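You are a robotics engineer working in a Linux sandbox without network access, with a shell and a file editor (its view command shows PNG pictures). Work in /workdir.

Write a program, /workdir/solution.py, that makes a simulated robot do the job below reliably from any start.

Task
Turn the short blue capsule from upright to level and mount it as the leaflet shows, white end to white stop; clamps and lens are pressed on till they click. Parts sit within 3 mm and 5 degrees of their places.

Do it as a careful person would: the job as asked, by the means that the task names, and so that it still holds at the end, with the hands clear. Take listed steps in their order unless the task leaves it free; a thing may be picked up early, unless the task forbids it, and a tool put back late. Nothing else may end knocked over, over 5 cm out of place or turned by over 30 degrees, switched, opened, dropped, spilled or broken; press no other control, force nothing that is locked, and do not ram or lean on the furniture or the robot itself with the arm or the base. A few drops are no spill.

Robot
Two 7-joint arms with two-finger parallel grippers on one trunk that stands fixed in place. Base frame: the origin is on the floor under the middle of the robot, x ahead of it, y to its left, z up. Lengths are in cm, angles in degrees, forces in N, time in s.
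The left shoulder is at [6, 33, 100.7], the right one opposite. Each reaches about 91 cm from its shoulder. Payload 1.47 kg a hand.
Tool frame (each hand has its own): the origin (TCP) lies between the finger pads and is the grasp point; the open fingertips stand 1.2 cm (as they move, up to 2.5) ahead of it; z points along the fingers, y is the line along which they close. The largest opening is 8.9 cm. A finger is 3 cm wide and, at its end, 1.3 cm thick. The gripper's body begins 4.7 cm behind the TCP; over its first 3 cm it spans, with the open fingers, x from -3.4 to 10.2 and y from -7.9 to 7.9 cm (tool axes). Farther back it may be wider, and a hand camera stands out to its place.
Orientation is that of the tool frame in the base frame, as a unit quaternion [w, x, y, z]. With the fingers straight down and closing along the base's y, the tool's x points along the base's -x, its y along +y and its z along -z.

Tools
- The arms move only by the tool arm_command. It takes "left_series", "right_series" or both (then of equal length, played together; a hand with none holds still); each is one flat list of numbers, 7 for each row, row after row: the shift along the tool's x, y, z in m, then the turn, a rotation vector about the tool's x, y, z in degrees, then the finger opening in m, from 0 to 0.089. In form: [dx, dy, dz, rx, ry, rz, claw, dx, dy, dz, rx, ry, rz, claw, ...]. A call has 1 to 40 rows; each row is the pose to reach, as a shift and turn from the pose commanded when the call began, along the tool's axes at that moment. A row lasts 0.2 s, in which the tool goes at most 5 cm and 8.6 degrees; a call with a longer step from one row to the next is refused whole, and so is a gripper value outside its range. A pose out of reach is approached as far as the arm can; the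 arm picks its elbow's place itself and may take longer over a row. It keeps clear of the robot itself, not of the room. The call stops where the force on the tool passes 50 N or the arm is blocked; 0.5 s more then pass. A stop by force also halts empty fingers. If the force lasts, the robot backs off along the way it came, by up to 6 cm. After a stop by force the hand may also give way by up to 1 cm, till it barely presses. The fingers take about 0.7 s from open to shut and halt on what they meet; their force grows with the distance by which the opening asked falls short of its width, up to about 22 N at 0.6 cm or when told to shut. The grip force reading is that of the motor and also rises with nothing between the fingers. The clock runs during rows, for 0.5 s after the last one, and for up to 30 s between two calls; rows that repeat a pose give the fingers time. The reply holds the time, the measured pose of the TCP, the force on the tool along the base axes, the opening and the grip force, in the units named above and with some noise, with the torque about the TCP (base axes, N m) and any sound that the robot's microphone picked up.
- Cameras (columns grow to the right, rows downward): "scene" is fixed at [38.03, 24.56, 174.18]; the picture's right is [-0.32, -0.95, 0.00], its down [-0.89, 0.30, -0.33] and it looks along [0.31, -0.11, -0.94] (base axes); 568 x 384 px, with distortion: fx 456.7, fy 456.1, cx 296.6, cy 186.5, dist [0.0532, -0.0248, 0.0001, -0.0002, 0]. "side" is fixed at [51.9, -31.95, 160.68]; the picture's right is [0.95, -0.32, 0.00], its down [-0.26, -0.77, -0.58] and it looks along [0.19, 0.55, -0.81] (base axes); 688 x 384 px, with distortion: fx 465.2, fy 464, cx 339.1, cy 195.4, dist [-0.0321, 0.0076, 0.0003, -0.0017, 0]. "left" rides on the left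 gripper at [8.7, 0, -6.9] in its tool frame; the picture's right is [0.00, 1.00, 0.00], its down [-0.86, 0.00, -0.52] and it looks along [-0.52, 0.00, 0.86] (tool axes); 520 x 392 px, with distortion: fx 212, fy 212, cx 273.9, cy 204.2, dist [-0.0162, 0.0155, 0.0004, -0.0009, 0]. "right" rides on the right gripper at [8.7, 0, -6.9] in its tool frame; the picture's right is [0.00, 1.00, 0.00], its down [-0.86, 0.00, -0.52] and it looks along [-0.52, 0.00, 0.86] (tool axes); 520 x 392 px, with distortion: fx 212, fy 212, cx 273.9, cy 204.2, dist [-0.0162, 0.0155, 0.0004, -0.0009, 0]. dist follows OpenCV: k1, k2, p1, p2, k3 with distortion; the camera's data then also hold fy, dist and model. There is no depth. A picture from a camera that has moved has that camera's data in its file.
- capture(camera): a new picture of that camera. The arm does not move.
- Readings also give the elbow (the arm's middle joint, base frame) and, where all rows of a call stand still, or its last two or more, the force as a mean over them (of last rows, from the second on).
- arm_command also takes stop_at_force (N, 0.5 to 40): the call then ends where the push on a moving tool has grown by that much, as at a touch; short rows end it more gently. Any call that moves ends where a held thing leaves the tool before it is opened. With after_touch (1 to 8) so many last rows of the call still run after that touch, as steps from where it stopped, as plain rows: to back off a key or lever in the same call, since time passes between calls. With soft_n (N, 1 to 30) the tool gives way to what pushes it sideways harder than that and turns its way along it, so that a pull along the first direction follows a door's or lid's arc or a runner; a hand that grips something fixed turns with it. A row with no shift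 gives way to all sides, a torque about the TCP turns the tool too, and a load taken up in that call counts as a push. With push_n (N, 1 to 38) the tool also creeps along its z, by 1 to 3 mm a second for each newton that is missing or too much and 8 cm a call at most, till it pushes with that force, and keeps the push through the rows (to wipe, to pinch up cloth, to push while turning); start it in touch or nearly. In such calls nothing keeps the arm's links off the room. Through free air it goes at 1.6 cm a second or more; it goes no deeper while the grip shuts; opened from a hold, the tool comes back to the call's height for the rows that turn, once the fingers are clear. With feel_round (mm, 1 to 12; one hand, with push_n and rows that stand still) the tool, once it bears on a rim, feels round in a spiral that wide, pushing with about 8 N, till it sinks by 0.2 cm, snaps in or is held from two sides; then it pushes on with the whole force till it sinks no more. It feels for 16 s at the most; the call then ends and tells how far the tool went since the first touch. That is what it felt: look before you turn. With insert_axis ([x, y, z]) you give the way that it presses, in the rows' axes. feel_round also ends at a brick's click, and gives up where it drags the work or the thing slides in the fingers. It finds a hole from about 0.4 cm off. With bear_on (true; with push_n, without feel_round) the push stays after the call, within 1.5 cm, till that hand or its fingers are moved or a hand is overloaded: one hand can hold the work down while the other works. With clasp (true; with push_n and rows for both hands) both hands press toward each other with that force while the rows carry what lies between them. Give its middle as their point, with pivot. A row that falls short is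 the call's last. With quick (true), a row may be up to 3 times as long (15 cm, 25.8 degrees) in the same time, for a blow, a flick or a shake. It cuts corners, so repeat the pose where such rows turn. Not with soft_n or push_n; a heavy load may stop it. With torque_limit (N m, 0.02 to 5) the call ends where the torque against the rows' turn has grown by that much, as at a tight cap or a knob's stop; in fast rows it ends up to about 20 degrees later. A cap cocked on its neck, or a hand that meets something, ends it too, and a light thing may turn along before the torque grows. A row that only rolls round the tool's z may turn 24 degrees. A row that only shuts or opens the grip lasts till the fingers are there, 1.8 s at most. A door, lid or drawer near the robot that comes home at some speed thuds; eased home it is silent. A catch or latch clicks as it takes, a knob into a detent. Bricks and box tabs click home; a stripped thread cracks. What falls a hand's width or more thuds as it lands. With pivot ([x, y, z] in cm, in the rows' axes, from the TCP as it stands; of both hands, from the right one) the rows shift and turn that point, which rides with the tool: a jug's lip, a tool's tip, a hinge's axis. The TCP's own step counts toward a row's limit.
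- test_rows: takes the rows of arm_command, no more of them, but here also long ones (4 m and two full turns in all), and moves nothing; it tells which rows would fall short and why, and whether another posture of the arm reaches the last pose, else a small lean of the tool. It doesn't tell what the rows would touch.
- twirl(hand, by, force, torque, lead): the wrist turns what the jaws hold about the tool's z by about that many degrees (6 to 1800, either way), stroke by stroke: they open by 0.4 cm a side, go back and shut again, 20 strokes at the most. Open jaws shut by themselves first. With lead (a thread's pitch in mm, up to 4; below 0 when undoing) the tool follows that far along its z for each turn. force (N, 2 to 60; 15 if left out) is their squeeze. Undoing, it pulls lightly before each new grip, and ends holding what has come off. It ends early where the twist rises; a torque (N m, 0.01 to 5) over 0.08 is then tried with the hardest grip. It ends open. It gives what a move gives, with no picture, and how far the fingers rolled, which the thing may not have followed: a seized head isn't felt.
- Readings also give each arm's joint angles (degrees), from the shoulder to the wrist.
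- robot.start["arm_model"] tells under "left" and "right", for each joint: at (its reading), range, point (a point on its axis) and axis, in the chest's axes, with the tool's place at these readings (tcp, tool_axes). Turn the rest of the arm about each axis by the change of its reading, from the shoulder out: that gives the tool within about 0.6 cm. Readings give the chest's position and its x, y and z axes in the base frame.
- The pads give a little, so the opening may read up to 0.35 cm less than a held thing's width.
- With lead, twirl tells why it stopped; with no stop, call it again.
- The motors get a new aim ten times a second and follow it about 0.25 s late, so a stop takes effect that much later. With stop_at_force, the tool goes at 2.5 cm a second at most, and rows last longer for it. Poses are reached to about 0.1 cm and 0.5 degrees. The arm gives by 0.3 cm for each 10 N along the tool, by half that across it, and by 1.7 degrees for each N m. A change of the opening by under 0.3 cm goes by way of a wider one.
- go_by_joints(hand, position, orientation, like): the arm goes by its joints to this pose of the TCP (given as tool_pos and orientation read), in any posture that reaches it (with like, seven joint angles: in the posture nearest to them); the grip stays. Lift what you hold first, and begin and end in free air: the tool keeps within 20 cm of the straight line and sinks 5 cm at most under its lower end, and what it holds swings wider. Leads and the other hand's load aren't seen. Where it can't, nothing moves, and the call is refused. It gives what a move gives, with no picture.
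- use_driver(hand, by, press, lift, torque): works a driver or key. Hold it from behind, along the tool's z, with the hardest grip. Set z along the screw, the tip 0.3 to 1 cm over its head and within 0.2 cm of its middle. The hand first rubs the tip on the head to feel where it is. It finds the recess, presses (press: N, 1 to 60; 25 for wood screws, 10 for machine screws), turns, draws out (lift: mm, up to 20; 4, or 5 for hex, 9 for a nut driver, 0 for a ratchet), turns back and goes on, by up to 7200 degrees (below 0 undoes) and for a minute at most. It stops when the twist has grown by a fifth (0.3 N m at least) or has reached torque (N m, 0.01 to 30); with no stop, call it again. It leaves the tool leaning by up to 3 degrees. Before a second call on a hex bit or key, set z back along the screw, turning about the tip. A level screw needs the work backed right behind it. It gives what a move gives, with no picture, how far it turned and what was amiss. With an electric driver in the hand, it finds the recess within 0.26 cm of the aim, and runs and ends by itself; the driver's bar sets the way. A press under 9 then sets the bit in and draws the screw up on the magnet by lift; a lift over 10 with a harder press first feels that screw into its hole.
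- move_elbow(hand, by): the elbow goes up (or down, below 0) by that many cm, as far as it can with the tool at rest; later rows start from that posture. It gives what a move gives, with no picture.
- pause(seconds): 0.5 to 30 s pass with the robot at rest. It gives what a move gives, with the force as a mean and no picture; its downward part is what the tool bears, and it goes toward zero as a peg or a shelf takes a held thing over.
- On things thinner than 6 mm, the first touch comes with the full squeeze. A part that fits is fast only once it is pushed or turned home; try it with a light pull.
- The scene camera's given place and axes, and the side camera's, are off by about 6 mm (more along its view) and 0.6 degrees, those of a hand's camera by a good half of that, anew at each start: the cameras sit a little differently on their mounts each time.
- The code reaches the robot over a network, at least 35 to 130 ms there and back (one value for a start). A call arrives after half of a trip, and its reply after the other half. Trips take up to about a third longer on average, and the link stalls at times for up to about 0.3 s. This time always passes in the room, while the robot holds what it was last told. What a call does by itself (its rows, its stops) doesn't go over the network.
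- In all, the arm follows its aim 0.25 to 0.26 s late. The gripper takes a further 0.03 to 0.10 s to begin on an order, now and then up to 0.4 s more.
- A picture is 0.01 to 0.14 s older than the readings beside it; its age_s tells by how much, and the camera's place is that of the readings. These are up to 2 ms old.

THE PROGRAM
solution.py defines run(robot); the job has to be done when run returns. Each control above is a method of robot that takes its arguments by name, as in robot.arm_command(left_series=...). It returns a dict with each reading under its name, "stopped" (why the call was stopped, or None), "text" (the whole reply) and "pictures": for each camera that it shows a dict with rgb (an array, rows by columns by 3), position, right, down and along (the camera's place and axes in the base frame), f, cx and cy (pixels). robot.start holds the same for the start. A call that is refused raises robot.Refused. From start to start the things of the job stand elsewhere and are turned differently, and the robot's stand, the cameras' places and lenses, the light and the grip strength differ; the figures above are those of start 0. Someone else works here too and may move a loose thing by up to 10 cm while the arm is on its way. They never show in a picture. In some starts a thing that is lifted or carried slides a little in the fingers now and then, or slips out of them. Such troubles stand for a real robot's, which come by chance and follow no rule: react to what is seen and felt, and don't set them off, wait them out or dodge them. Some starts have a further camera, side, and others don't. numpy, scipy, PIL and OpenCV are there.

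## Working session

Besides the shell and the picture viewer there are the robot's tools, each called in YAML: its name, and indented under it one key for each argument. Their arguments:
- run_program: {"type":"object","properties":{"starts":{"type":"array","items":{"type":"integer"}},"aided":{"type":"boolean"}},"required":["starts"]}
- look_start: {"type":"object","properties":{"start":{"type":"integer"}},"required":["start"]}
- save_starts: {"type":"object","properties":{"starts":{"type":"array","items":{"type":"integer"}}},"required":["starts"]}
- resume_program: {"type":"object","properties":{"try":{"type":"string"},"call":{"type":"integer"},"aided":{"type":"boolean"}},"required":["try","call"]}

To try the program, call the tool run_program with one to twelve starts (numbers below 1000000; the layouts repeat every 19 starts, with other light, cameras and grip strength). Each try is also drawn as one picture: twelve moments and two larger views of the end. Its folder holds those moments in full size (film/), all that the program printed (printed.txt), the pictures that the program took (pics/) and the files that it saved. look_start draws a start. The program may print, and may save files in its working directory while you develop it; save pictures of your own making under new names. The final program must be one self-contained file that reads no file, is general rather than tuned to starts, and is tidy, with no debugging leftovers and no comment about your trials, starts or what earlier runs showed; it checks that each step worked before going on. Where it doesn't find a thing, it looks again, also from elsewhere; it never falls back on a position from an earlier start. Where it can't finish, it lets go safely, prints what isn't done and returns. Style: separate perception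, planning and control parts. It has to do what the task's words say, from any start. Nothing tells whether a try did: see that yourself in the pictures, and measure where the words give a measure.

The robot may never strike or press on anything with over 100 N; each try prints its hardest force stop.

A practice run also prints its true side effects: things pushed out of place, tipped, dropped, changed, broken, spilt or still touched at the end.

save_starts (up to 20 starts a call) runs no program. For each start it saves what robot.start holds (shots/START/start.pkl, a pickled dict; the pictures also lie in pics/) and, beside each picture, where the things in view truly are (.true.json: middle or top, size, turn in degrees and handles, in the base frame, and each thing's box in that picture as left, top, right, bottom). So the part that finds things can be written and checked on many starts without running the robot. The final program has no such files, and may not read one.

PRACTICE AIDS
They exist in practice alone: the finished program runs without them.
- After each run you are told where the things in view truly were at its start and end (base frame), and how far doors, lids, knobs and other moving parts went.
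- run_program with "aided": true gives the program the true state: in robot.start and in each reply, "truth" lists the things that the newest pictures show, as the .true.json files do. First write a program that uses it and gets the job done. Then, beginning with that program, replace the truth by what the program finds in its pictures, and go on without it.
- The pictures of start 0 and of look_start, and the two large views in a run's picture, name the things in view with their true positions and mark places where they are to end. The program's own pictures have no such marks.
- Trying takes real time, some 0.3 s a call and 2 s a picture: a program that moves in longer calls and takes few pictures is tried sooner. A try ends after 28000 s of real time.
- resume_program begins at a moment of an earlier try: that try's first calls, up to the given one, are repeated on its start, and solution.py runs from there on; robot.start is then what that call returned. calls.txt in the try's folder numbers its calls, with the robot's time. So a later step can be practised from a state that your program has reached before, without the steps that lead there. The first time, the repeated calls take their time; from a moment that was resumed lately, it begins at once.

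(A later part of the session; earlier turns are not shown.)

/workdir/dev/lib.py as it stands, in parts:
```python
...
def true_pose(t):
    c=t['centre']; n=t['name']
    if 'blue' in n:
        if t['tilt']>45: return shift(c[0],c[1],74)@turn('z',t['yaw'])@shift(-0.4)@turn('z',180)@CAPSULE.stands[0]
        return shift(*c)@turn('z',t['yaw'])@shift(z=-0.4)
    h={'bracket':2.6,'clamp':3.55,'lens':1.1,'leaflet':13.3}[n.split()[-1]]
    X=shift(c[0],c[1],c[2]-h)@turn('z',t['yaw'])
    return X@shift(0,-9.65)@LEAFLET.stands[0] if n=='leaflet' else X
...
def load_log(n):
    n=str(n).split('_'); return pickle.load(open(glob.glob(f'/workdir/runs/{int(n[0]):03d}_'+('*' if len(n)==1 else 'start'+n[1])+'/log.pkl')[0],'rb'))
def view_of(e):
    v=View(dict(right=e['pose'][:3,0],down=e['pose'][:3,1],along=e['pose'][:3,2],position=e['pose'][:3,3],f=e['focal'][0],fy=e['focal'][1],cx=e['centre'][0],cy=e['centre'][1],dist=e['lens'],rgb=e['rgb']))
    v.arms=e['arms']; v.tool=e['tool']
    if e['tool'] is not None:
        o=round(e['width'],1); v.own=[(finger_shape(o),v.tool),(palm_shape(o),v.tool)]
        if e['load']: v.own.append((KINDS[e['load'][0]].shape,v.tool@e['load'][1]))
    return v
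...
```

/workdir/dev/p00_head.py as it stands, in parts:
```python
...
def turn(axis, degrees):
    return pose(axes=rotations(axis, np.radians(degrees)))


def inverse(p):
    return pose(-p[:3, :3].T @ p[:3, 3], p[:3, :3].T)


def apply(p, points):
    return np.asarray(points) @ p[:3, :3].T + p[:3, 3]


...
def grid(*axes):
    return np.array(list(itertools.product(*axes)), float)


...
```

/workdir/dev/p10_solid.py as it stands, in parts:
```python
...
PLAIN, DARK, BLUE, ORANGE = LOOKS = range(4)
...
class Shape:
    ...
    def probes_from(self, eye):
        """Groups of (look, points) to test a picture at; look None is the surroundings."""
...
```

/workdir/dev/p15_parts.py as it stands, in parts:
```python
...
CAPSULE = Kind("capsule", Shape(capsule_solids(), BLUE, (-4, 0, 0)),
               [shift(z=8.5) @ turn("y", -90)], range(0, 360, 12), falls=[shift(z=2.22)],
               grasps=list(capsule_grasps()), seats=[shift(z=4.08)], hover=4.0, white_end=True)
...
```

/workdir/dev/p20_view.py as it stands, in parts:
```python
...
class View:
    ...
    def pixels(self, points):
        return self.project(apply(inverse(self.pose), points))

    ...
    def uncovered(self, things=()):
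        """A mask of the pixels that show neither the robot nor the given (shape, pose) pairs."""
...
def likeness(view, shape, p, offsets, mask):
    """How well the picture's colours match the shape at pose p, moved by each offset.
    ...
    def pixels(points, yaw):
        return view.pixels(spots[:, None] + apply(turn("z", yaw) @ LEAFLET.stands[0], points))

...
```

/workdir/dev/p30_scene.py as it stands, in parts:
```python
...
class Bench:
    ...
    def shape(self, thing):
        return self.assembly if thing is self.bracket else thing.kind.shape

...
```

```bash
cd /workdir/dev; cat p55_skills.py p60_job.py; cat lib.py sh.py ed.py
```

```text
# ======================================================================
# Control: looking, taking and placing
# ======================================================================

@dataclass
class Load:
    """A part in a hand."""
    thing: Thing
    grasp: Grasp    # as it really lies in the fingers

    @property
    def grip(self):
        return inverse(self.grasp.tool)

    @grip.setter
    def grip(self, p):
        self.grasp = replace(self.grasp, tool=inverse(p))

    def balls(self):
        points = apply(self.grip, self.thing.kind.shape.skin[::8])
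        return np.c_[points, np.full(len(points), 0.3)]


class Worker:
    """The skills of the robot; each checks its outcome and raises Trouble if that is bad."""

    def __init__(self, robot):
        self.rig, self.bench = Rig(robot), Bench()
        self.planner = Planner(robot.start, self.bench)
        self.fixed_cameras = [c for c in ("scene", "side") if c in robot.start["pictures"]]
        self.mounts = {hand: [] for hand in HANDS}      # measurements of how its camera sits
        self.loads = dict.fromkeys(HANDS)

    # ---------- looking ----------

    def look(self, camera):
        """A View from a camera, knowing what of the robot is in its way."""
        view = View(self.rig.picture(camera))
        view.arms = np.concatenate([self.planner.cover(hand, self.rig.joints(hand))
                                    for hand in HANDS if hand != camera])
        if camera in HANDS:
            opening, load = round(self.rig.width(camera), 1), self.loads[camera]
            view.tool = self.rig.tool(camera)
            view.own = [(finger_shape(opening), view.tool), (palm_shape(opening), view.tool)]
            mounts = self.mounts[camera]
            if load:
                view.own.append((load.thing.kind.shape, view.tool @ load.grip))
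            elif len(mounts) < 7:
                twist, support = fit_mount(view, opening)
                mounts += [twist] * int(support > 0.7)
            if mounts:
                view.pose = view.tool @ CAMERA @ from_twist(np.median(mounts, axis=0))
        return view

    def overview(self, wanted, fallen=False):
        """Look for things with the fixed cameras, with both arms out of the way."""
        for hand in HANDS:
            self.park(hand)
        views = [self.look(camera) for camera in self.fixed_cameras]
        if self.bench.bracket.seen_close and self.bench.bracket not in wanted:
            for view in views:
                self.bench.align(view)
        self.bench.survey(views, wanted, fallen)

    def look_at(self, target, distance=26.0, swing=0.0):
        hand, _, joints = self.planner.lookout(target, distance, swing)
        self.travel(hand, joints)
        self.rig.move(hand, self.rig.aims[hand])
        return self.look(hand)

    def sweep(self, wanted, fallen):
        """Look for things that the fixed cameras miss, with the hands' cameras."""
        for x, y in ((64, 0), (64, 32), (64, -32), (80, 25), (80, -25)):
            missing = [thing for thing in wanted if thing.pose is None]
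            if missing:
                self.bench.survey([self.look_at(np.array([x, y, BENCH]), 42)], missing, fallen)

    def inspect(self, thing, fallen=False):
        """Measure a thing from close by, from other sides too if need be."""
        for swing in (0, 40, -40):
            middle = apply(thing.pose, thing.kind.shape.corners.mean(0))
            if self.bench.measure(self.look_at(middle, swing=swing), thing, fallen=fallen):
                return
        thing.pose, thing.seen_close = None, False
        raise Trouble(f"the {thing.kind.name} does not show from close by")

    def watch(self, hand, thing):
        """Take a new picture and measure in it the hand's load, if any, and a thing on the bench."""
        view, load = self.look(hand), self.loads[hand]
        if load:
            kind = load.thing.kind
            grip, support = fit_grip(view, kind, load.grip, self.rig.width(hand))
            if support > 0.4:
                load.grip = grip
                view.own[2] = (kind.shape, view.tool @ grip)
        if thing and not (thing.seen_close and self.bench.confirm(view, thing)):
            if not self.bench.measure(view, thing):
                thing.pose, thing.seen_close = None, False
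                raise Trouble(f"the {thing.kind.name} is no longer where it was")
        return view

    # ---------- moving ----------

    def check(self, hand, stopped):
        """Raise Trouble if the hand has lost its load or a move was cut short."""
        load = self.loads[hand]
        if load and self.rig.width(hand) < load.grasp.width - 0.7:
            self.loads[hand] = None
            raise Trouble(f"the {load.thing.kind.name} slipped out of the fingers")
        if stopped:
            raise Trouble(f"the {hand} arm was stopped: {stopped}")

    def go(self, hand, target, step=2.0, **options):
        """A straight move that has to arrive."""
        self.check(hand, self.rig.move(hand, target, step, **options))
        if not near(self.rig.tool(hand), target, 0.6, 2.5):
            raise Trouble(f"the {hand} arm does not reach its aim")

    def travel(self, hand, goal):
        """Go through free air to a posture, once the other arm is out of the way."""
        if goal is not PARKED:
            self.park(other_hand(hand))
        load = self.loads[hand].balls() if self.loads[hand] else np.zeros((0, 4))
        for attempt in range(4):
            paths = self.planner.paths(hand, self.rig.joints(hand), goal, load,
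                                       self.rig.joints(other_hand(hand)))
            if len(paths) <= attempt:
                break
            try:
                for joints in paths[attempt]:
                    self.check(hand, self.rig.swing(hand, self.planner.arms[hand], joints))
                return
            except self.rig.robot.Refused:
                continue
        raise Trouble(f"the {hand} arm has no free path")

    def park(self, hand):
        if np.abs(self.rig.joints(hand) - PARKED)[:6].max() > 12:
            self.travel(hand, PARKED)

    def draw_back(self, hand):
        """Take an open hand straight out from among the things, and up."""
        tool = self.rig.aims[hand]
        if self.planner.lowest(tool) < BENCH + HEADROOM:
            tool = tool @ shift(z=-BACK)
            self.rig.move(hand, tool, 1.0)
        tall = any(p.pose is None or p.pose[2, 3] > BENCH + 6 for p in self.bench.loose(CAPSULE))
        lack = BENCH + (19 if tall else HEADROOM) - self.planner.lowest(tool)
        if lack > 0.3:
            self.rig.move(hand, shift(z=lack) @ tool)

    # ---------- taking ----------

    def take(self, thing, stop):
        """Grasp a part, with a new look at each step on the way in, and lift it."""
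        hand, grasp, kind = stop.hand, stop.grasp, thing.kind
        self.travel(hand, stop.joints["clear"])
        self.rig.grip(hand, grasp.opening)
        self.go(hand, stop.clear)
        self.bench.measure_neighbours(self.watch(hand, thing), thing)
        height = stop.clear[2, 3] - (stop.part @ grasp.tool @ shift(z=-BACK))[2, 3]
        steps = [(h, BACK) for h in np.linspace(height, 0, int(height / 5 + 0.7) + 1)[1:]]
        for rise, back in steps + [(0, 3), (0, 0)]:
            part = thing.nearest(stop.part)
            if not near(part, stop.part, 2.5, 15) or not self.planner.fits(hand, grasp, thing, part):
                raise Moved(f"the {kind.name} is not where the grasp was planned")
            target = shift(z=rise) @ part @ grasp.tool @ shift(z=-back)
            self.go(hand, target, **({} if back else dict(stop_at_force=6)))
            if back:
                self.watch(hand, thing)
        grip = inverse(self.rig.tool(hand)) @ thing.nearest(stop.part)
        self.rig.grip(hand, 0)
        if abs(self.rig.width(hand) - grasp.width) > 0.5:
            self.rig.grip(hand, grasp.opening)
            thing.seen_close = False
            raise Trouble(f"the fingers did not close on the {kind.name}")
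        self.loads[hand] = Load(thing, replace(grasp, tool=inverse(between_pads(grip, grasp))))
        thing.pose, thing.seen_close = None, False
        lift = stop.above[2, 3] - (stop.part @ grasp.tool)[2, 3]
        self.go(hand, shift(z=lift) @ self.rig.aims[hand], 1.2)
        self.watch(hand, None)

    # ---------- placing ----------

    def bring(self, hand, part):
        """Carry the load to high over a pose that it is to take; gives the Stop there."""
        load = self.loads[hand]
        kind = load.thing.kind
        stop = self.planner.stop(hand, kind, load.grasp, part, self.planner.obstacles(hand))
        stop = stop or self.planner.best_stop(hand, kind, load.grasp, [part],
                                              self.planner.obstacles(hand))
        if stop is None:
            raise Trouble(f"the {kind.name} can't be put there as it is held")
        if not near(self.rig.tool(hand), stop.above, 4, 15):
            self.travel(hand, stop.joints["above"])
        self.go(hand, stop.above)
        return stop

    def lower(self, hand, part, force):
        """Lower the load to a pose till it touches; gives how far over that pose it stopped."""
        load = self.loads[hand]
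        target = part @ load.grasp.tool
        self.check(hand, self.rig.move(hand, shift(z=-0.5) @ target, 0.35, stop_at_force=force) and None)
        return self.rig.tool(hand)[2, 3] - target[2, 3]

    def ease(self, hand, tare):
        """Take the push off what the hand bears on."""
        for _ in range(4):
            force = self.rig.upward_force(hand) - tare
            if force < 2:
                break
            self.rig.rise(hand, force / 22)

    def holds(self, hand, tare):
        """Whether the load stays where it is under a light pull."""
        self.ease(hand, tare)
        start = self.rig.tool(hand)[2, 3]
        for _ in range(8):
            if self.rig.upward_force(hand) - tare < -2.5:
                self.rig.rise(hand, -0.15)
                return True
            if self.rig.tool(hand)[2, 3] > start + 0.6:
                break
            self.rig.rise(hand, 0.15)
        return False

    def press(self, hand, tare):
        """Press the load down, harder and harder, till it clicks; tells whether it then holds."""
        for force in (7, 12, 18):
            if not self.rig.clicked:
                self.check(hand, self.rig.push(hand, force))
        return self.holds(hand, tare)

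    def let_go(self, hand):
        self.rig.grip(hand, self.loads[hand].grasp.opening)
        self.loads[hand] = None
        self.draw_back(hand)

    def mount(self, hand, seat, planned):
        """Put the load into its seat on the bracket; planned is its pose there as it was routed."""
        load, bracket = self.loads[hand], self.bench.bracket
        thing, kind = load.thing, load.thing.kind

        def aim():
            return Thing(kind, bracket.pose @ seat).nearest(planned)

        for attempt in range(5):
            if attempt == 0 or not near(aim(), planned, 2.5, 12):
                planned = self.bring(hand, aim()).part
                self.watch(hand, bracket)
            for height in (kind.hover + 2.5, kind.hover, kind.hover):
                if near(aim(), planned, 2.5, 12):
                    self.go(hand, shift(z=height) @ aim() @ load.grasp.tool)
                    self.watch(hand, bracket)
            if not near(aim(), planned, 2.5, 12):
                self.go(hand, shift(z=6) @ self.rig.aims[hand])
                continue
            self.go(hand, shift(z=kind.hover) @ aim() @ load.grasp.tool)
            tare, self.rig.clicked = self.rig.upward_force(hand), False
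            short = self.lower(hand, aim(), 4)
            if self.press(hand, tare) if kind.clicks and short < 1 else short < 0.4:
                self.ease(hand, tare + (0 if kind.clicks else 1.5))
                self.bench.set_seat(thing, seat)
                self.let_go(hand)
                return
            self.go(hand, shift(z=kind.hover) @ aim() @ load.grasp.tool, 0.6)
        raise Trouble(f"the {kind.name} does not go into its seat")

    def set_down(self, hand, part):
        """Put the load down on the bench and leave it there."""
        load = self.loads[hand]
        part = self.bring(hand, part).part
        self.watch(hand, None)
        self.go(hand, shift(z=2) @ part @ load.grasp.tool)
        self.lower(hand, part, 3)
        load.thing.pose, load.thing.seen_close = part, False
        self.let_go(hand)


# ======================================================================
# The job
# ======================================================================

class Job:
    """The leaflet's steps in their order, each tried again when it goes wrong."""

    def __init__(self, robot):
        self.worker = Worker(robot)
        self.bench, self.planner = self.worker.bench, self.worker.planner
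        self.shunned = collections.Counter()    # failures of each (hand, grasp)
        self.handled = False                    # from then on, parts may have fallen over

    def find(self, kind):
        """Make sure of where the bracket and the loose parts are."""
        worker, bench = self.worker, self.bench
        needed = [bench.bracket, *bench.loose(kind)]
        if any(thing.pose is None for thing in needed):
            wanted = [t for t in [bench.bracket, *bench.loose()] if t.pose is None or not t.seen_close]
            worker.overview(wanted, self.handled)
            worker.sweep(needed, self.handled)
        for thing in (bench.bracket, *bench.loose(kind)[:1]):
            if all(t.pose is None for t in needed if t.kind is thing.kind):
                raise Trouble(f"the {thing.kind.name} is nowhere to be seen")
        for thing in needed:
            if thing.kind.white_end and not thing.seen_close:
                worker.inspect(thing, self.handled)

    def advance(self, kind):
        """Bring one part of this kind to its seat, or a step nearer to it."""
        self.find(kind)
        route = self.planner.route(kind, self.shunned)
        hand = route.take.hand
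        try:
            self.worker.take(route.thing, route.take)
            self.handled = True
            if route.seat is None:
                self.worker.set_down(hand, route.leave.part)
            else:
                self.worker.mount(hand, route.seat, route.leave.part)
        except Moved:
            raise
        except Trouble:
            self.shunned[hand, route.take.grasp] += 1
            raise

    def recover(self):
        for hand in HANDS:
            if self.worker.loads[hand] is None:
                self.worker.draw_back(hand)

    def run(self):
        self.recover()
        for kind in (CAPSULE, CLAMP, LENS):
            for _ in range(6):
                if not self.bench.loose(kind):
                    break
                try:
                    self.advance(kind)
                except Trouble as trouble:
                    print(f"Trying again: {trouble}.")
                    self.recover()
                    if any(self.worker.loads.values()):
                        return
            if self.bench.loose(kind):
                break
        for hand in HANDS:
            self.worker.park(hand)


def run(robot):
    Job(robot).run()
import glob,pickle,json,sys,time
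for f in sorted(glob.glob('/workdir/dev/p[0-9][0-9]_*.py')): exec(compile(open(f).read(),f,'exec'))
sys.path.insert(0,'/workdir/dev'); from mont import mont
np.set_printoptions(precision=2,suppress=True,linewidth=170)
def truth_of(s):
    th={}
    for f in glob.glob(f'/workdir/shots/{s}/pics/*.true.json'):
        for t in json.load(open(f))['things']: th[(t['name'],tuple(t['centre']))]=t
    return list(th.values())
def true_pose(t):
    c=t['centre']; n=t['name']
    if 'blue' in n:
        if t['tilt']>45: return shift(c[0],c[1],74)@turn('z',t['yaw'])@shift(-0.4)@turn('z',180)@CAPSULE.stands[0]
        return shift(*c)@turn('z',t['yaw'])@shift(z=-0.4)
    h={'bracket':2.6,'clamp':3.55,'lens':1.1,'leaflet':13.3}[n.split()[-1]]
    X=shift(c[0],c[1],c[2]-h)@turn('z',t['yaw'])
    return X@shift(0,-9.65)@LEAFLET.stands[0] if n=='leaflet' else X
def overlay(v,items,sc=1,gam=0.7):
    im=(255*np.clip(v.rgb[...,::-1]/230,0,1)**gam).astype('uint8')
    im=cv2.resize(im,None,fx=sc,fy=sc,interpolation=cv2.INTER_CUBIC)
    for sh,p in items:
        if p is None: continue
        i,o=sh.edges_from(apply(inverse(p),v.eye)); u=v.pixels(apply(p,sh.points[i])); u=u[v.inside(u)]
        for a in (u+0.5)*sc-0.5: cv2.circle(im,(int(a[0]*16),int(a[1]*16)),6,(0,0,255),-1,cv2.LINE_AA,4)
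    return im
def calibrate(v,w,starts=True):
    tool=v.pose@inverse(CAMERA); w=round(w,1); res=[]
    for o in (grid((-.5,0,.5),(-.4,0,.4),[0]) if starts else [np.zeros(3)]):
        res.append(fit_edges(v,finger_shape(w),v.pose@pose(o)@inverse(CAMERA),v.pose,[.4]*3+[.3]*3,10,[(palm_shape(w),tool)],outline_only=True))
    p,sup=max(res,key=lambda r:r[1])
    return inverse(v.pose)@tool@inverse(p)@v.pose,sup

KINDS={k.name:k for k in (LEAFLET,BRACKET,CAPSULE,CLAMP,LENS)}
def load_log(n):
    n=str(n).split('_'); return pickle.load(open(glob.glob(f'/workdir/runs/{int(n[0]):03d}_'+('*' if len(n)==1 else 'start'+n[1])+'/log.pkl')[0],'rb'))
def view_of(e):
    v=View(dict(right=e['pose'][:3,0],down=e['pose'][:3,1],along=e['pose'][:3,2],position=e['pose'][:3,3],f=e['focal'][0],fy=e['focal'][1],cx=e['centre'][0],cy=e['centre'][1],dist=e['lens'],rgb=e['rgb']))
    v.arms=e['arms']; v.tool=e['tool']
    if e['tool'] is not None:
        o=round(e['width'],1); v.own=[(finger_shape(o),v.tool),(palm_shape(o),v.tool)]
        if e['load']: v.own.append((KINDS[e['load'][0]].shape,v.tool@e['load'][1]))
    return v
def bench_of(e):
    b=Bench()
    for t,(n,p,c,seat) in zip(b.things,e['things']):
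        t.pose,t.seen_close=p,c
        if seat is not None: b.set_seat(t,min(t.kind.seats,key=lambda s:np.abs(s-seat).sum()))
    return b
def show(n,idx,out='/workdir/m1.png',sc=1,cols=3,ov=True):
    L=load_log(n); ims=[]
    for i in idx:
        e=L[i]; v=view_of(e); b=bench_of(L[min(i+1,len(L)-1)])
        im=overlay(v,(b.placed()+v.own[2:]) if ov else [],sc); cv2.putText(im,f'{n}:{i}',(4,16),0,0.5,(0,255,255),1); ims.append(im)
    h=max(i.shape[0] for i in ims); w=max(i.shape[1] for i in ims)
    ims=[cv2.copyMakeBorder(i,0,h-i.shape[0],0,w-i.shape[1],0) for i in ims]; cols=min(cols,len(ims))
    ims+=[ims[0]*0]*(-len(ims)%cols)
    cv2.imwrite(out,np.vstack([np.hstack(ims[k:k+cols]) for k in range(0,len(ims),cols)]))
exec(open('/workdir/dev/lib.py').read())
a=[x for x in sys.argv[2:] if x.isdigit()]
show(sys.argv[1],list(map(int,a)),sc=2 if 'x2' in sys.argv else 1,ov='raw' not in sys.argv,cols=2 if len(a)==4 or 'x2' in sys.argv else 3)
def sub(f,*pairs):
    s=open(f).read()
    for a,b in zip(pairs[::2],pairs[1::2]):
        assert s.count(a)==1,(f,s.count(a),a)
        s=s.replace(a,b)
    open(f,'w').write(s)
def between(f,a,b,new):
    s=open(f).read(); i=s.index(a); j=s.index(b,i) if b else len(s)
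    open(f,'w').write(s[:i]+new+s[j:])
```

```bash
cd /workdir; cat runs/017_start0/printed.txt | cut -c1-260; ls runs/017_start0 runs/017_start0/*/ | head -60
```

```text
== overview
   #1 t=2.5 r goj  at [ 46.58 -35.47 107.46] e[0.03 0.03 0.01] F[-0.4, 0.5, -0.3] w8.89 q[  1 -14  -4 114  -1  80 -70]  
   #2 t=4.6 r goj  at [ 34.34 -61.52 107.37] e[-0.03 -0.07  0.04] F[-0.6, -0.5, 0.8] w8.89 q[-42 -15  -2 115  -1  80   1]  
   #3 t=7.0 l goj  at [ 38.82  47.78 108.15] e[ 0.01  0.04 -0.01] F[-0.1, 0.0, 0.3] w8.92 q[-49 -26  18 122  11  81  77]  
   #4 t=9.2 l goj  at [ 34.26  61.35 107.32] e[-0.11  0.   -0.01] F[0.7, -0.4, 0.3] w8.92 q[-43 -15  -1 115   0  80   0]  
  look 0 scene 0.0s 
  look 1 side 0.0s 
    detect bracket 0.78 [72.43  9.38 74.  ] ERR [-0.78 -0.96  0.    0.    0.    0.  ] tilt0 6.3s
    detect bracket 0.81 [71.03  8.78 74.  ] ERR [-0.39  0.52  0.    0.    0.    1.5 ] tilt0 2.0s
    detect capsule 0.93 [61.95 -7.25 82.5 ] ERR [   0.     -0.44   -1.11 -176.5     0.     -0.  ] tilt90 0.6s
    detect capsule 0.96 [60.95 -7.3  82.5 ] ERR [ 0.   -0.36 -0.11  0.5   0.    0.  ] tilt90 0.3s
    detect clamp 0.99 [68. 39. 74.] ERR [-0.05 -1.12  0.05  0.    0.    0.5 ] tilt0 1.3s
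    detect clamp 0.97 [67.  38.2 74. ] ERR [-0.61  0.04  0.05  0.    0.   -4.  ] tilt0 0.5s
    detect clamp 0.96 [65.  25.8 74. ] ERR [ 0.16 -1.21  0.05  0.    0.    1.  ] tilt0 0.6s
    detect clamp 0.97 [63.6 25.  74. ] ERR [-0.59  0.22  0.05  0.    0.    4.  ] tilt0 0.3s
    detect lens 0.93 [69.2 46.2 74. ] ERR [1.15 0.39 0.   0.   0.   0.  ] tilt0 0.0s
    detect lens 0.35 [67.8 47.  74. ] ERR [-0.35  0.96  0.    0.    0.    0.  ] tilt0 0.0s
== sweep
== inspect
   #7 t=26.4 l goj  at [54.39 53.6  95.96] e[-0.05 -0.01  0.04] F[0.7, 0.2, -0.4] w8.92 q[-32  -1   8 126   0  35   0]  
   #8 t=28.0 l goj  at [62.95 34.24 87.81] e[ 0.08 -0.04  0.09] F[-0.2, 0.5, 0.1] w8.92 q[  1  13  -3 137  -5 -10   5]  
   #9 t=29.8 l goj  at [56.03 14.26 84.51] e[-0.01 -0.08 -0.01] F[-0.1, -0.9, 0.3] w8.92 q[ 20  27   1 148   0 -54  -1]  
   #10 t=31.0 l rows3  at [56.03 14.27 84.5 ] e[-0.01 -0.07 -0.02] F[0.4, 0.0, 0.4] w8.92   
  look 2 left 0.9s [-0.08  0.16 -0.12  0.24  0.07 -0.05]
    detect bracket 0.82 [71.14  9.3  74.  ] ERR [-0.04  0.11  0.    0.    0.    0.  ] tilt0 2.6s
    refine bracket [71.34  9.32 74.  ] d [-0.11 -0.17  0.   -0.36] 0.95 ERR [-0.15 -0.06  0.    0.    0.   -0.36] tilt0
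== inspect
   #12 t=36.5 l goj  at [53.27 15.31 95.38] e[-0.08  0.13  0.  ] F[0.0, -0.6, 0.4] w8.92 q[ 20  -1   2 158   1 -36  -1]  
   #13 t=37.8 l goj  at [ 47.56  17.46 102.5 ] e[-0.01  0.06 -0.01] F[-0.1, 0.1, -0.2] w8.92 q[ 20 -28   1 166   0 -17   0]  
   #14 t=39.4 l goj  at [47.67  2.09 91.51] e[ 0.02 -0.06 -0.05] F[-0.3, 0.7, -1.1] w8.92 q[ 35  10   2 155   0 -43   0]  
   #15 t=40.6 l rows3  at [47.69  2.14 91.53] e[ 0.04 -0.01 -0.03] F[-1.0, -0.2, -0.3] w8.92   
  look 3 left 1.0s [-0.08  0.14 -0.12  0.16  0.06 -0.08]
    detect capsule 1.10 [61.1 -7.1 82.5] ERR [ 0.   -0.18 -0.28  5.    0.    0.  ] tilt90 1.2s
    refine capsule [60.91 -7.19 82.5 ] d [ 0.   -0.05  0.2  -0.  ] 0.69 ERR [ 0.   -0.25 -0.08  1.61  0.    0.  ] tilt90
ROUTE capsule left g30 c=0.6 q=[ 37  28  12 102 -87  51 -63] at [60.91 -7.19 82.5 ] -> left g30 c=0.1 q=[ 16  34   1  94  33  31 -61] at [71.34  9.32 78.08] SEAT 2.4s
== take
   #17 t=46.9 l goj  at [ 45.25   3.62 101.92] e[-0.02  0.1   0.05] F[-0.5, 0.4, 0.1] w8.92 q[ 35 -16   1 158  -4 -21   3]  
   #18 t=48.3 l goj  at [ 40.41   7.56 109.64] e[0.   0.12 0.08] F[-0.2, -0.8, 0.6] w8.92 q[ 38 -42  -2 162  -5   2   4]  
   #19 t=49.8 l goj  at [ 45.02  -1.25 102.42] e[ 0.17 -0.04 -0.04] F[-0.1, -0.5, -0.6] w8.92 q[ 37 -12   8 134 -42  29 -32]  
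   #20 t=51.3 l goj  at [55.02 -8.12 99.83] e[ 0.14 -0.01 -0.02] F[-0.6, 0.3, -0.3] w8.92 q[ 42  18  13 106 -79  55 -69]  
   #21 t=52.0 l rows1  at [55.01 -8.09 99.82] e[ 0.13  0.02 -0.03] F[0.3, -0.6, -0.9] w8.92   
   #22 t=53.2 l rows3  at [55.02 -8.09 99.82] e[ 0.14  0.02 -0.03] F[0.4, -0.3, 0.1] w8.92   
  look 4 left 0.8s [-0.07  0.13 -0.12  0.12  0.05 -0.05]
    refine capsule [60.81 -6.98 82.5 ] d [ 0.    0.23  0.07 -0.  ] 0.76 ERR [ 0.   -0.03 -0.01  1.32  0.    0.  ] tilt90
   #24 t=55.7 l rows5  at [54.62 -7.89 95.2 ] e[-0.15 -0.03 -0.04] F[-0.7, -0.5, 0.5] w8.92   
  look 5 left 0.9s [-0.06  0.13 -0.12  0.1   0.01 -0.05]
    refine capsule [60.8  -7.06 82.5 ] d [ 0.   -0.07  0.02 -0.  ] 0.72 ERR [ 0.   -0.11  0.01 -1.83  0.   -0.  ] tilt90
   #26 t=58.4 l rows5  at [54.67 -7.59 90.74] e[-0.06  0.02  0.11] F[-0.2, 0.3, -0.2] w8.92   
  look 6 left 0.9s [-0.05  0.13 -0.12  0.08 -0.02 -0.05]
    refine capsule [60.71 -7.05 82.5 ] d [ 0.    0.01  0.09 -0.  ] 0.81 ERR [ 0.   -0.09  0.1  -3.27  0.   -0.  ] tilt90
   #28 t=61.0 l rows5  at [54.53 -7.38 86.06] e[-0.09  0.07  0.04] F[-0.2, -0.2, -1.1] w8.92   
  look 7 left 0.9s [-0.06  0.12 -0.11  0.08  0.01 -0.05]
    refine capsule [60.68 -7.03 82.5 ] d [0.   0.02 0.03 0.  ] 0.82 ERR [ 0.   -0.07  0.12 -2.86  0.   -0.  ] tilt90
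   #30 t=63.5 l rows4  at [57.2  -7.18 84.52] e[ 0.01  0.11 -0.  ] F[0.6, 0.3, 0.8] w8.92   
  look 8 left 0.9s 
    refine capsule [60.85 -6.98 82.5 ] d [ 0.    0.04 -0.17  0.  ] 0.80 ERR [ 0.   -0.04 -0.04 -1.79  0.   -0.  ] tilt90
   #32 t=66.6 l rows4 {'stop_at_force': 6} at [59.99 -7.01 82.93] e[ 0.05  0.06 -0.09] F[0.1, 0.0, 0.4] w8.92   
   #33 t=68.1 l rows1  at [59.95 -7.06 82.95] e[ 0.01  0.01 -0.07] F[-1.0, -0.2, 0.0] w5.62   
   #34 t=70.8 l rows11  at [60.08 -6.98 93.51] e[0.14 0.09 0.01] F[-0.7, -0.6, -2.1] w5.62   
  look 9 left 0.0s 
    grip capsule d [-0.05 -0.02  0.53 -0.05  1.85 -0.03] 0.60 ERR [  -0.27   -0.32    1.26 -161.77    0.11   -2.58] tilt90 2.2s
== mount
   #36 t=75.1 l goj  at [61.9   0.79 87.81] e[ 0.05 -0.02 -0.12] F[0.9, -0.2, -1.3] w5.62 q[ 27  29  11 100 -52  43 -60]  
   #37 t=76.6 l goj  at [64.63  4.69 86.23] e[-0.05 -0.15 -0.04] F[-0.3, -0.1, -2.5] w5.62 q[ 21  31   6  97 -12  38 -58]  
   #38 t=78.1 l goj  at [70.96  9.71 87.86] e[ 0.02 -0.1  -0.21] F[0.1, 0.5, -2.1] w5.62 q[ 15  34   2  93  28  33 -57]  
   #39 t=79.3 l rows3  at [70.97  9.75 87.87] e[ 0.03 -0.06 -0.2 ] F[-1.1, -0.8, -0.8] w5.62   
  look 10 left 0.0s 
    grip capsule d [ 0.02 -0.   -0.18  0.19  0.72 -0.14] 0.67 ERR [-0.17 -0.06 -0.41 -0.12  0.71 -0.17] tilt2 0.1s
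    refine bracket [71.34  9.32 74.  ] d [0. 0. 0. 0.] 0.00 ERR [-0.15 -0.06  0.    0.    0.   -0.36] tilt0
    detect bracket 0.00 None  0.0s
    detect bracket 0.64 [49.94  0.76 74.  ] ERR [   6.28   22.08    0.     -0.     -0.   -120.5 ] tilt0 0.5s
    refine bracket [50.06  0.57 74.  ] d [ 0.1  -0.21  0.    2.34] 0.04 ERR [   6.05   22.1     0.     -0.     -0.   -118.16] tilt0
Trying again: the bracket is no longer where it was.
runs/017_start0:
calls.txt
film
film.png
log.pkl
pics
printed.txt
solution.py

runs/017_start0/film/:
00_0s.png
01_7s.png
02_9s.png
03_26s.png
04_37s.png
05_47s.png
06_52s.png
07_58s.png
08_64s.png
09_71s.png
10_77s.png
11_79s.png

runs/017_start0/pics/:
000_left.json
000_left.png
000_right.json
000_right.png
000_scene.json
000_scene.png
000_side.json
000_side.png
006_scene.json
006_scene.png
007_side.json
007_side.png
013_left.json
013_left.png
019_left.json
019_left.png
028_left.json
028_left.png
030_left.json
030_left.png
033_left.json
033_left.png
035_left.json
035_left.png
038_left.json
038_left.png
043_left.json
043_left.png
049_left.json
049_left.png
```

View /workdir/start0/pics/000_scene.png

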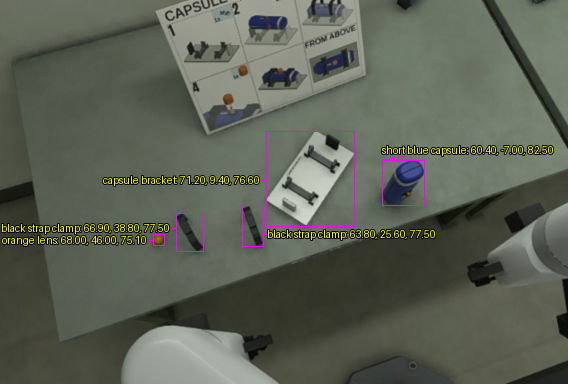

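View /workdir/runs/017_start0/film.png

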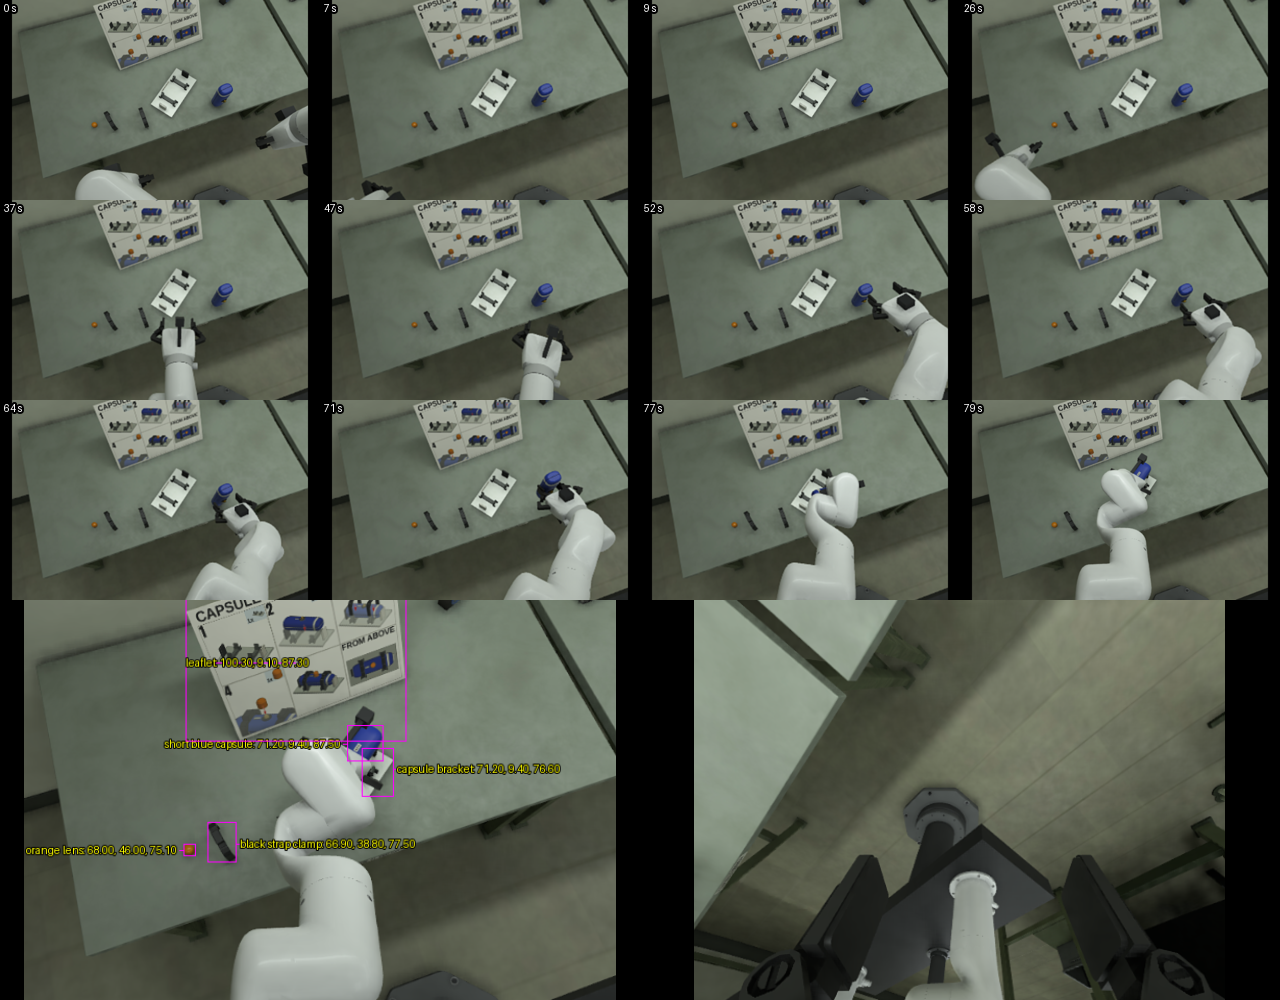

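```bash
cd /workdir/dev; export OMP_NUM_THREADS=1 OPENBLAS_NUM_THREADS=1; python sh.py 17_0 2 3 4 8 9 10
```

```text
(no output)
```

View /workdir/m1.png

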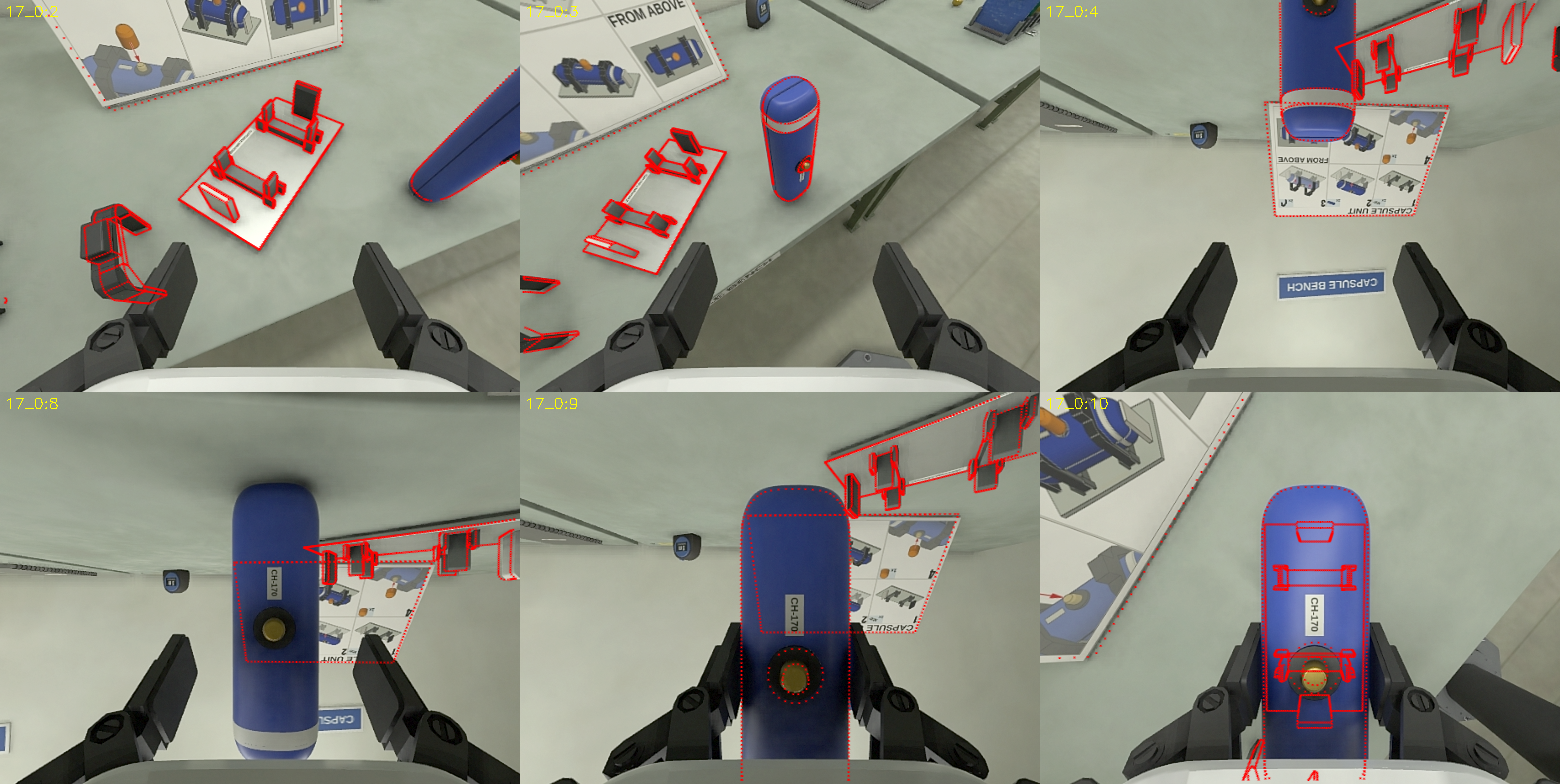

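```bash
cd /workdir/dev; export OMP_NUM_THREADS=1 OPENBLAS_NUM_THREADS=1; grep -v '#' ../runs/017_start1/printed.txt | cut -c1-200; python sh.py 17_1 0 1 2 3 4 5 raw; cat ev.py
```

```text
== overview
  look 0 scene 0.0s 
  look 1 side 0.0s 
    detect bracket 0.65 [ 69.86 -12.16  74.  ] ERR [-0.46 -0.36  0.    0.    0.   -2.5 ] tilt0 4.8s
    detect bracket 0.79 [ 70.32 -12.37  74.  ] ERR [-0.96 -0.35  0.    0.    0.    1.  ] tilt0 4.2s
    detect capsule 0.86 [ 72.45 -37.8   82.5 ] ERR [  0.     0.76  -0.17 171.    -0.     0.  ] tilt90 0.4s
    detect capsule 0.91 [ 73.2 -39.3  82.5] ERR [ 0.   -0.65 -1.08  6.    0.    0.  ] tilt90 1.1s
    detect clamp 0.96 [65.6 21.  74. ] ERR [ 0.99 -0.52  0.05  0.    0.   -1.5 ] tilt0 0.7s
    detect clamp 0.93 [65.8  5.2 74. ] ERR [-0.11 -1.11  0.05  0.    0.    0.  ] tilt0 1.0s
    detect clamp 0.94 [65.6  6.  74. ] ERR [ 0.57 -0.64  0.05  0.    0.    0.  ] tilt0 0.2s
    detect clamp 0.93 [65.8  5.2 74. ] ERR [-0.11 -1.11  0.05  0.    0.    0.  ] tilt0 0.5s
    detect lens 0.86 [76.4 18.6 74. ] ERR [ 1.11  0.14  0.    0.    0.   -0.  ] tilt0 0.0s
    detect lens 0.89 [76.4 18.  74. ] ERR [ 1.14 -0.28  0.    0.    0.    0.  ] tilt0 0.0s
== sweep
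== inspect
  look 2 right 1.0s [-0.36  0.08 -0.03  0.05  0.07  0.23]
    detect bracket 0.82 [ 69.21 -12.35  74.  ] ERR [ 0.06  0.08  0.    0.    0.   -0.5 ] tilt0 2.1s
    refine bracket [ 69.34 -12.22  74.  ] d [-0.07 -0.18  0.    0.1 ] 0.92 ERR [-0.01 -0.09  0.    0.    0.   -0.4 ] tilt0
== inspect
  look 3 right 0.9s [-0.35  0.07 -0.03  0.03  0.05  0.24]
    detect capsule 0.93 [ 72.2  -38.45  82.5 ] ERR [  0.     0.09   0.01 171.     0.     0.  ] tilt90 1.3s
    refine capsule [ 72.19 -38.59  82.5 ] d [0.   0.14 0.02 0.  ] 0.69 ERR [  0.    -0.05   0.01 171.27   0.     0.  ] tilt90
Trying again: no grasp reaches the capsule.
Trying again: no grasp reaches the capsule.
Trying again: no grasp reaches the capsule.
Trying again: no grasp reaches the capsule.
Trying again: no grasp reaches the capsule.
Trying again: no grasp reaches the capsule.
exec(open('lib.py').read())
def evaluate(names,kinds=None,verbose=True):
  rng=np.random.default_rng(0); R={}
  for n in names:
    for i,e in enumerate(load_log(n)):
        if e['tool'] is None or not e['truth']: continue
        v=view_of(e); b=bench_of(e)
        for t in e['truth']:
            kind=KINDS.get(t['name'].split()[-1])
            if kind in(None,LEAFLET) or kinds and kind not in kinds: continue
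            T=true_pose(t)
            if e['load'] and e['load'][0]==kind.name and gap(T,v.tool)[0]<9 and t['centre'][2]>78:
                if t['tilt']>3: continue
                g,s=fit_grip(v,kind,e['load'][1],e['width']); p=v.tool@g; key=kind.name+' held'
            else:
                if t['tilt']>3 and kind is not CAPSULE: continue
                ths=[x for x in b.things if x.kind is kind and x.pose is not None and x.seat is None and gap(x.pose,T)[0]<2.5]
                if not ths or np.linalg.norm(T[:3,3]-v.eye)>35: continue
                if v.inside(v.pixels(apply(T,kind.shape.skin))).mean()<0.6: continue
                T[2,3]=ths[0].pose[2,3]
                st=pose(T[:3,3]+(*rng.normal(0,0.15,2),0))@turn('z',rng.normal(0,1))@pose(-T[:3,3])@T
                p,s=b.refine(v,ths[0],st,0.3); key=kind.name
            if s<0.3: continue
            err=to_twist(inverse(Thing(kind,T).nearest(p))@p); R.setdefault(key,[]).append(np.r_[err,s])
            if verbose: print(n,i,key,err,'%.2f'%s)
  for k,a in R.items():
    a=np.array(a); print(k,len(a),'mean',a.mean(0),'sd',a.std(0),'max',np.abs(a).max(0)[:6],'minsup %.2f'%a[:,6].min())
if __name__=='__main__':
  evaluate(sys.argv[1:],verbose=False)Traceback (most recent call last):
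  File "/workdir/dev/sh.py", line 3, in <module>
    show(sys.argv[1],list(map(int,a)),sc=2 if 'x2' in sys.argv else 1,ov='raw' not in sys.argv,cols=2 if len(a)==4 or 'x2' in sys.argv else 3)
    ~~~~^^^^^^^^^^^^^^^^^^^^^^^^^^^^^^^^^^^^^^^^^^^^^^^^^^^^^^^^^^^^^^^^^^^^^^^^^^^^^^^^^^^^^^^^^^^^^^^^^^^^^^^^^^^^^^^^^^^^^^^^^^^^^^^^^^^^^^
  File "<string>", line 52, in show
IndexError: list index out of range
```

View /workdir/m1.png

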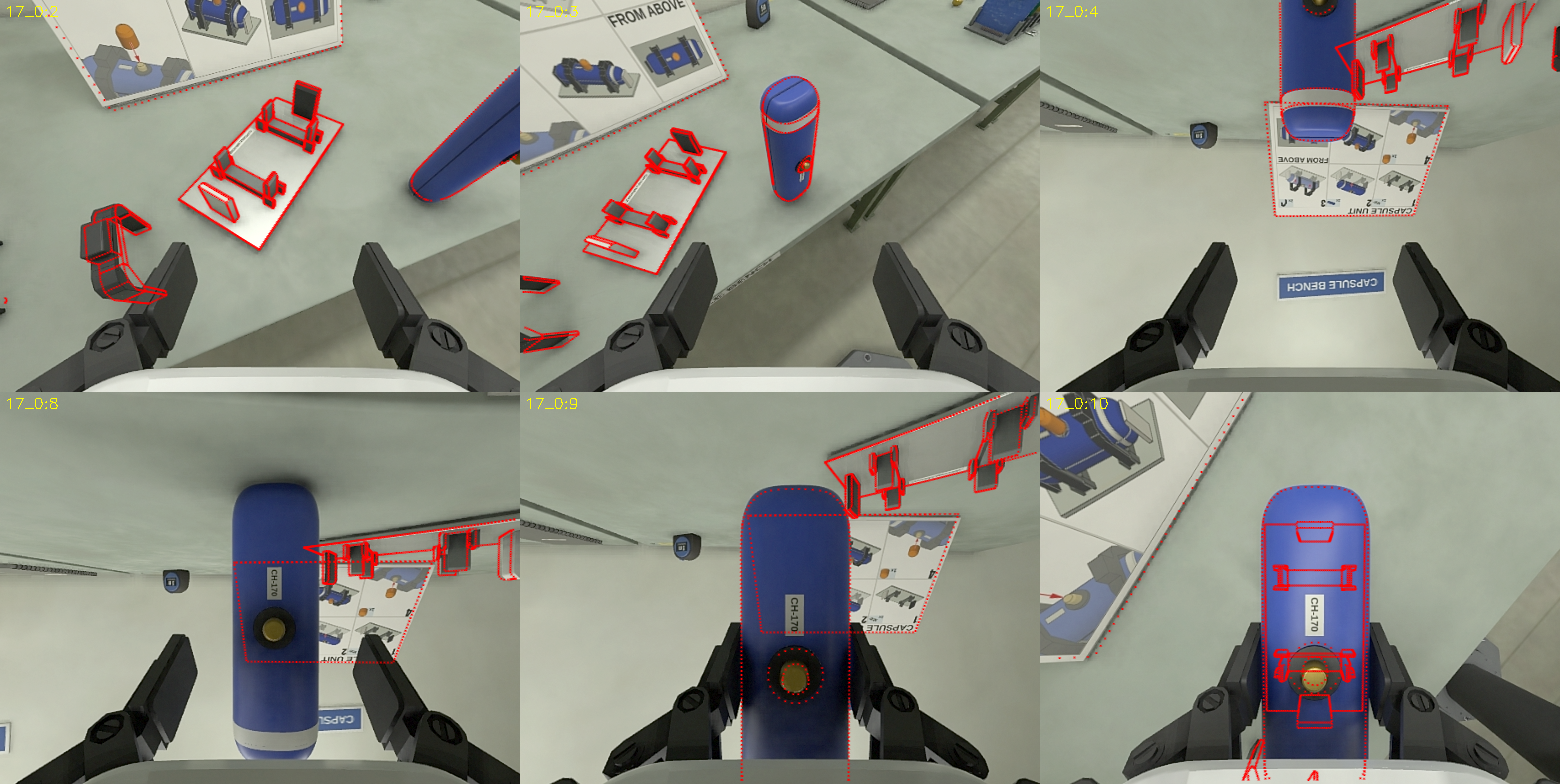

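```bash
cd /workdir/dev; export OMP_NUM_THREADS=1 OPENBLAS_NUM_THREADS=1; cat > t.py <<'E'
exec(open('lib.py').read())
rows=[]
for n in('17_1','17_0','17_4'):
    e=load_log(n)[3]; v=view_of(e); c=v.colours
    T=true_pose([t for t in e['truth'] if 'blue' in t['name']][0]); u=v.pixels(T[:3,3]).astype(int)
    sl=(slice(max(u[1]-90,0),max(u[1]-90,0)+180),slice(u[0]-70,u[0]+70))
    a=v.rgb[sl][...,::-1].astype('uint8'); m=(np.stack([c[BLUE],c[DARK],c[ORANGE]],-1)*255).astype('uint8')[sl]
    rows.append(cv2.resize(np.hstack([a,m]),None,fx=2,fy=2,interpolation=cv2.INTER_NEAREST))
cv2.imwrite('/workdir/m1.png',np.hstack(rows))
E
python t.py
```

```text
(no output)
```

View /workdir/m1.png

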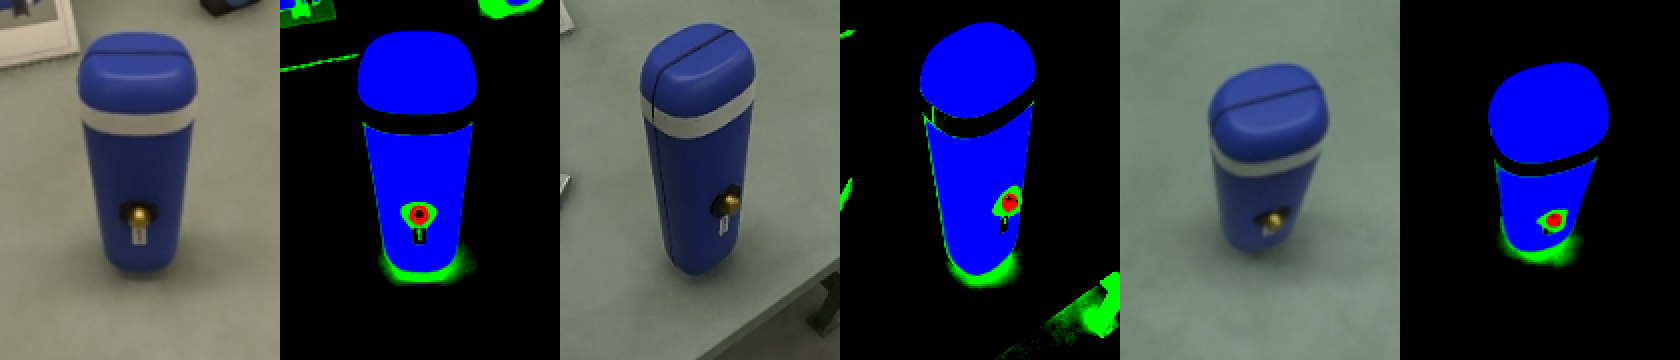

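```bash
cd /workdir/dev; export OMP_NUM_THREADS=1 OPENBLAS_NUM_THREADS=1; cat > t.py <<'E'
exec(open('lib.py').read())
e=load_log('17_1')[3]; v=view_of(e)
T=true_pose([t for t in e['truth'] if 'blue' in t['name']][0]); m=v.uncovered()
off=grid(np.arange(-.5,.6,.25),np.arange(-.5,.6,.25),[0])
for r in list(range(-24,25,4))+[171,180]:
    s=likeness(v,CAPSULE.shape,T@turn('x',r),off,m); print(r,'%.3f'%s.max(),off[s.argmax()])
print([(l,len(p)) for l,p in CAPSULE.shape.probes_from(apply(inverse(T),v.eye))])
E
python t.py
```

```text
-24 0.823 [0.25 0.25 0.  ]
-20 0.829 [0.25 0.   0.  ]
-16 0.842 [-0.25  0.    0.  ]
-12 0.911 [ 0.   -0.25  0.  ]
-8 0.944 [ 0.   -0.25  0.  ]
-4 1.049 [0. 0. 0.]
0 1.011 [0. 0. 0.]
4 1.000 [0.   0.25 0.  ]
8 1.015 [0.   0.25 0.  ]
12 0.940 [0.   0.25 0.  ]
16 0.887 [0.   0.25 0.  ]
20 0.826 [0.  0.5 0. ]
24 0.829 [-0.5  0.   0. ]
171 0.914 [0. 0. 0.]
180 0.886 [0.   0.25 0.  ]
[(0, 22), (1, 13), (2, 76), (3, 16), (None, 78)]
```

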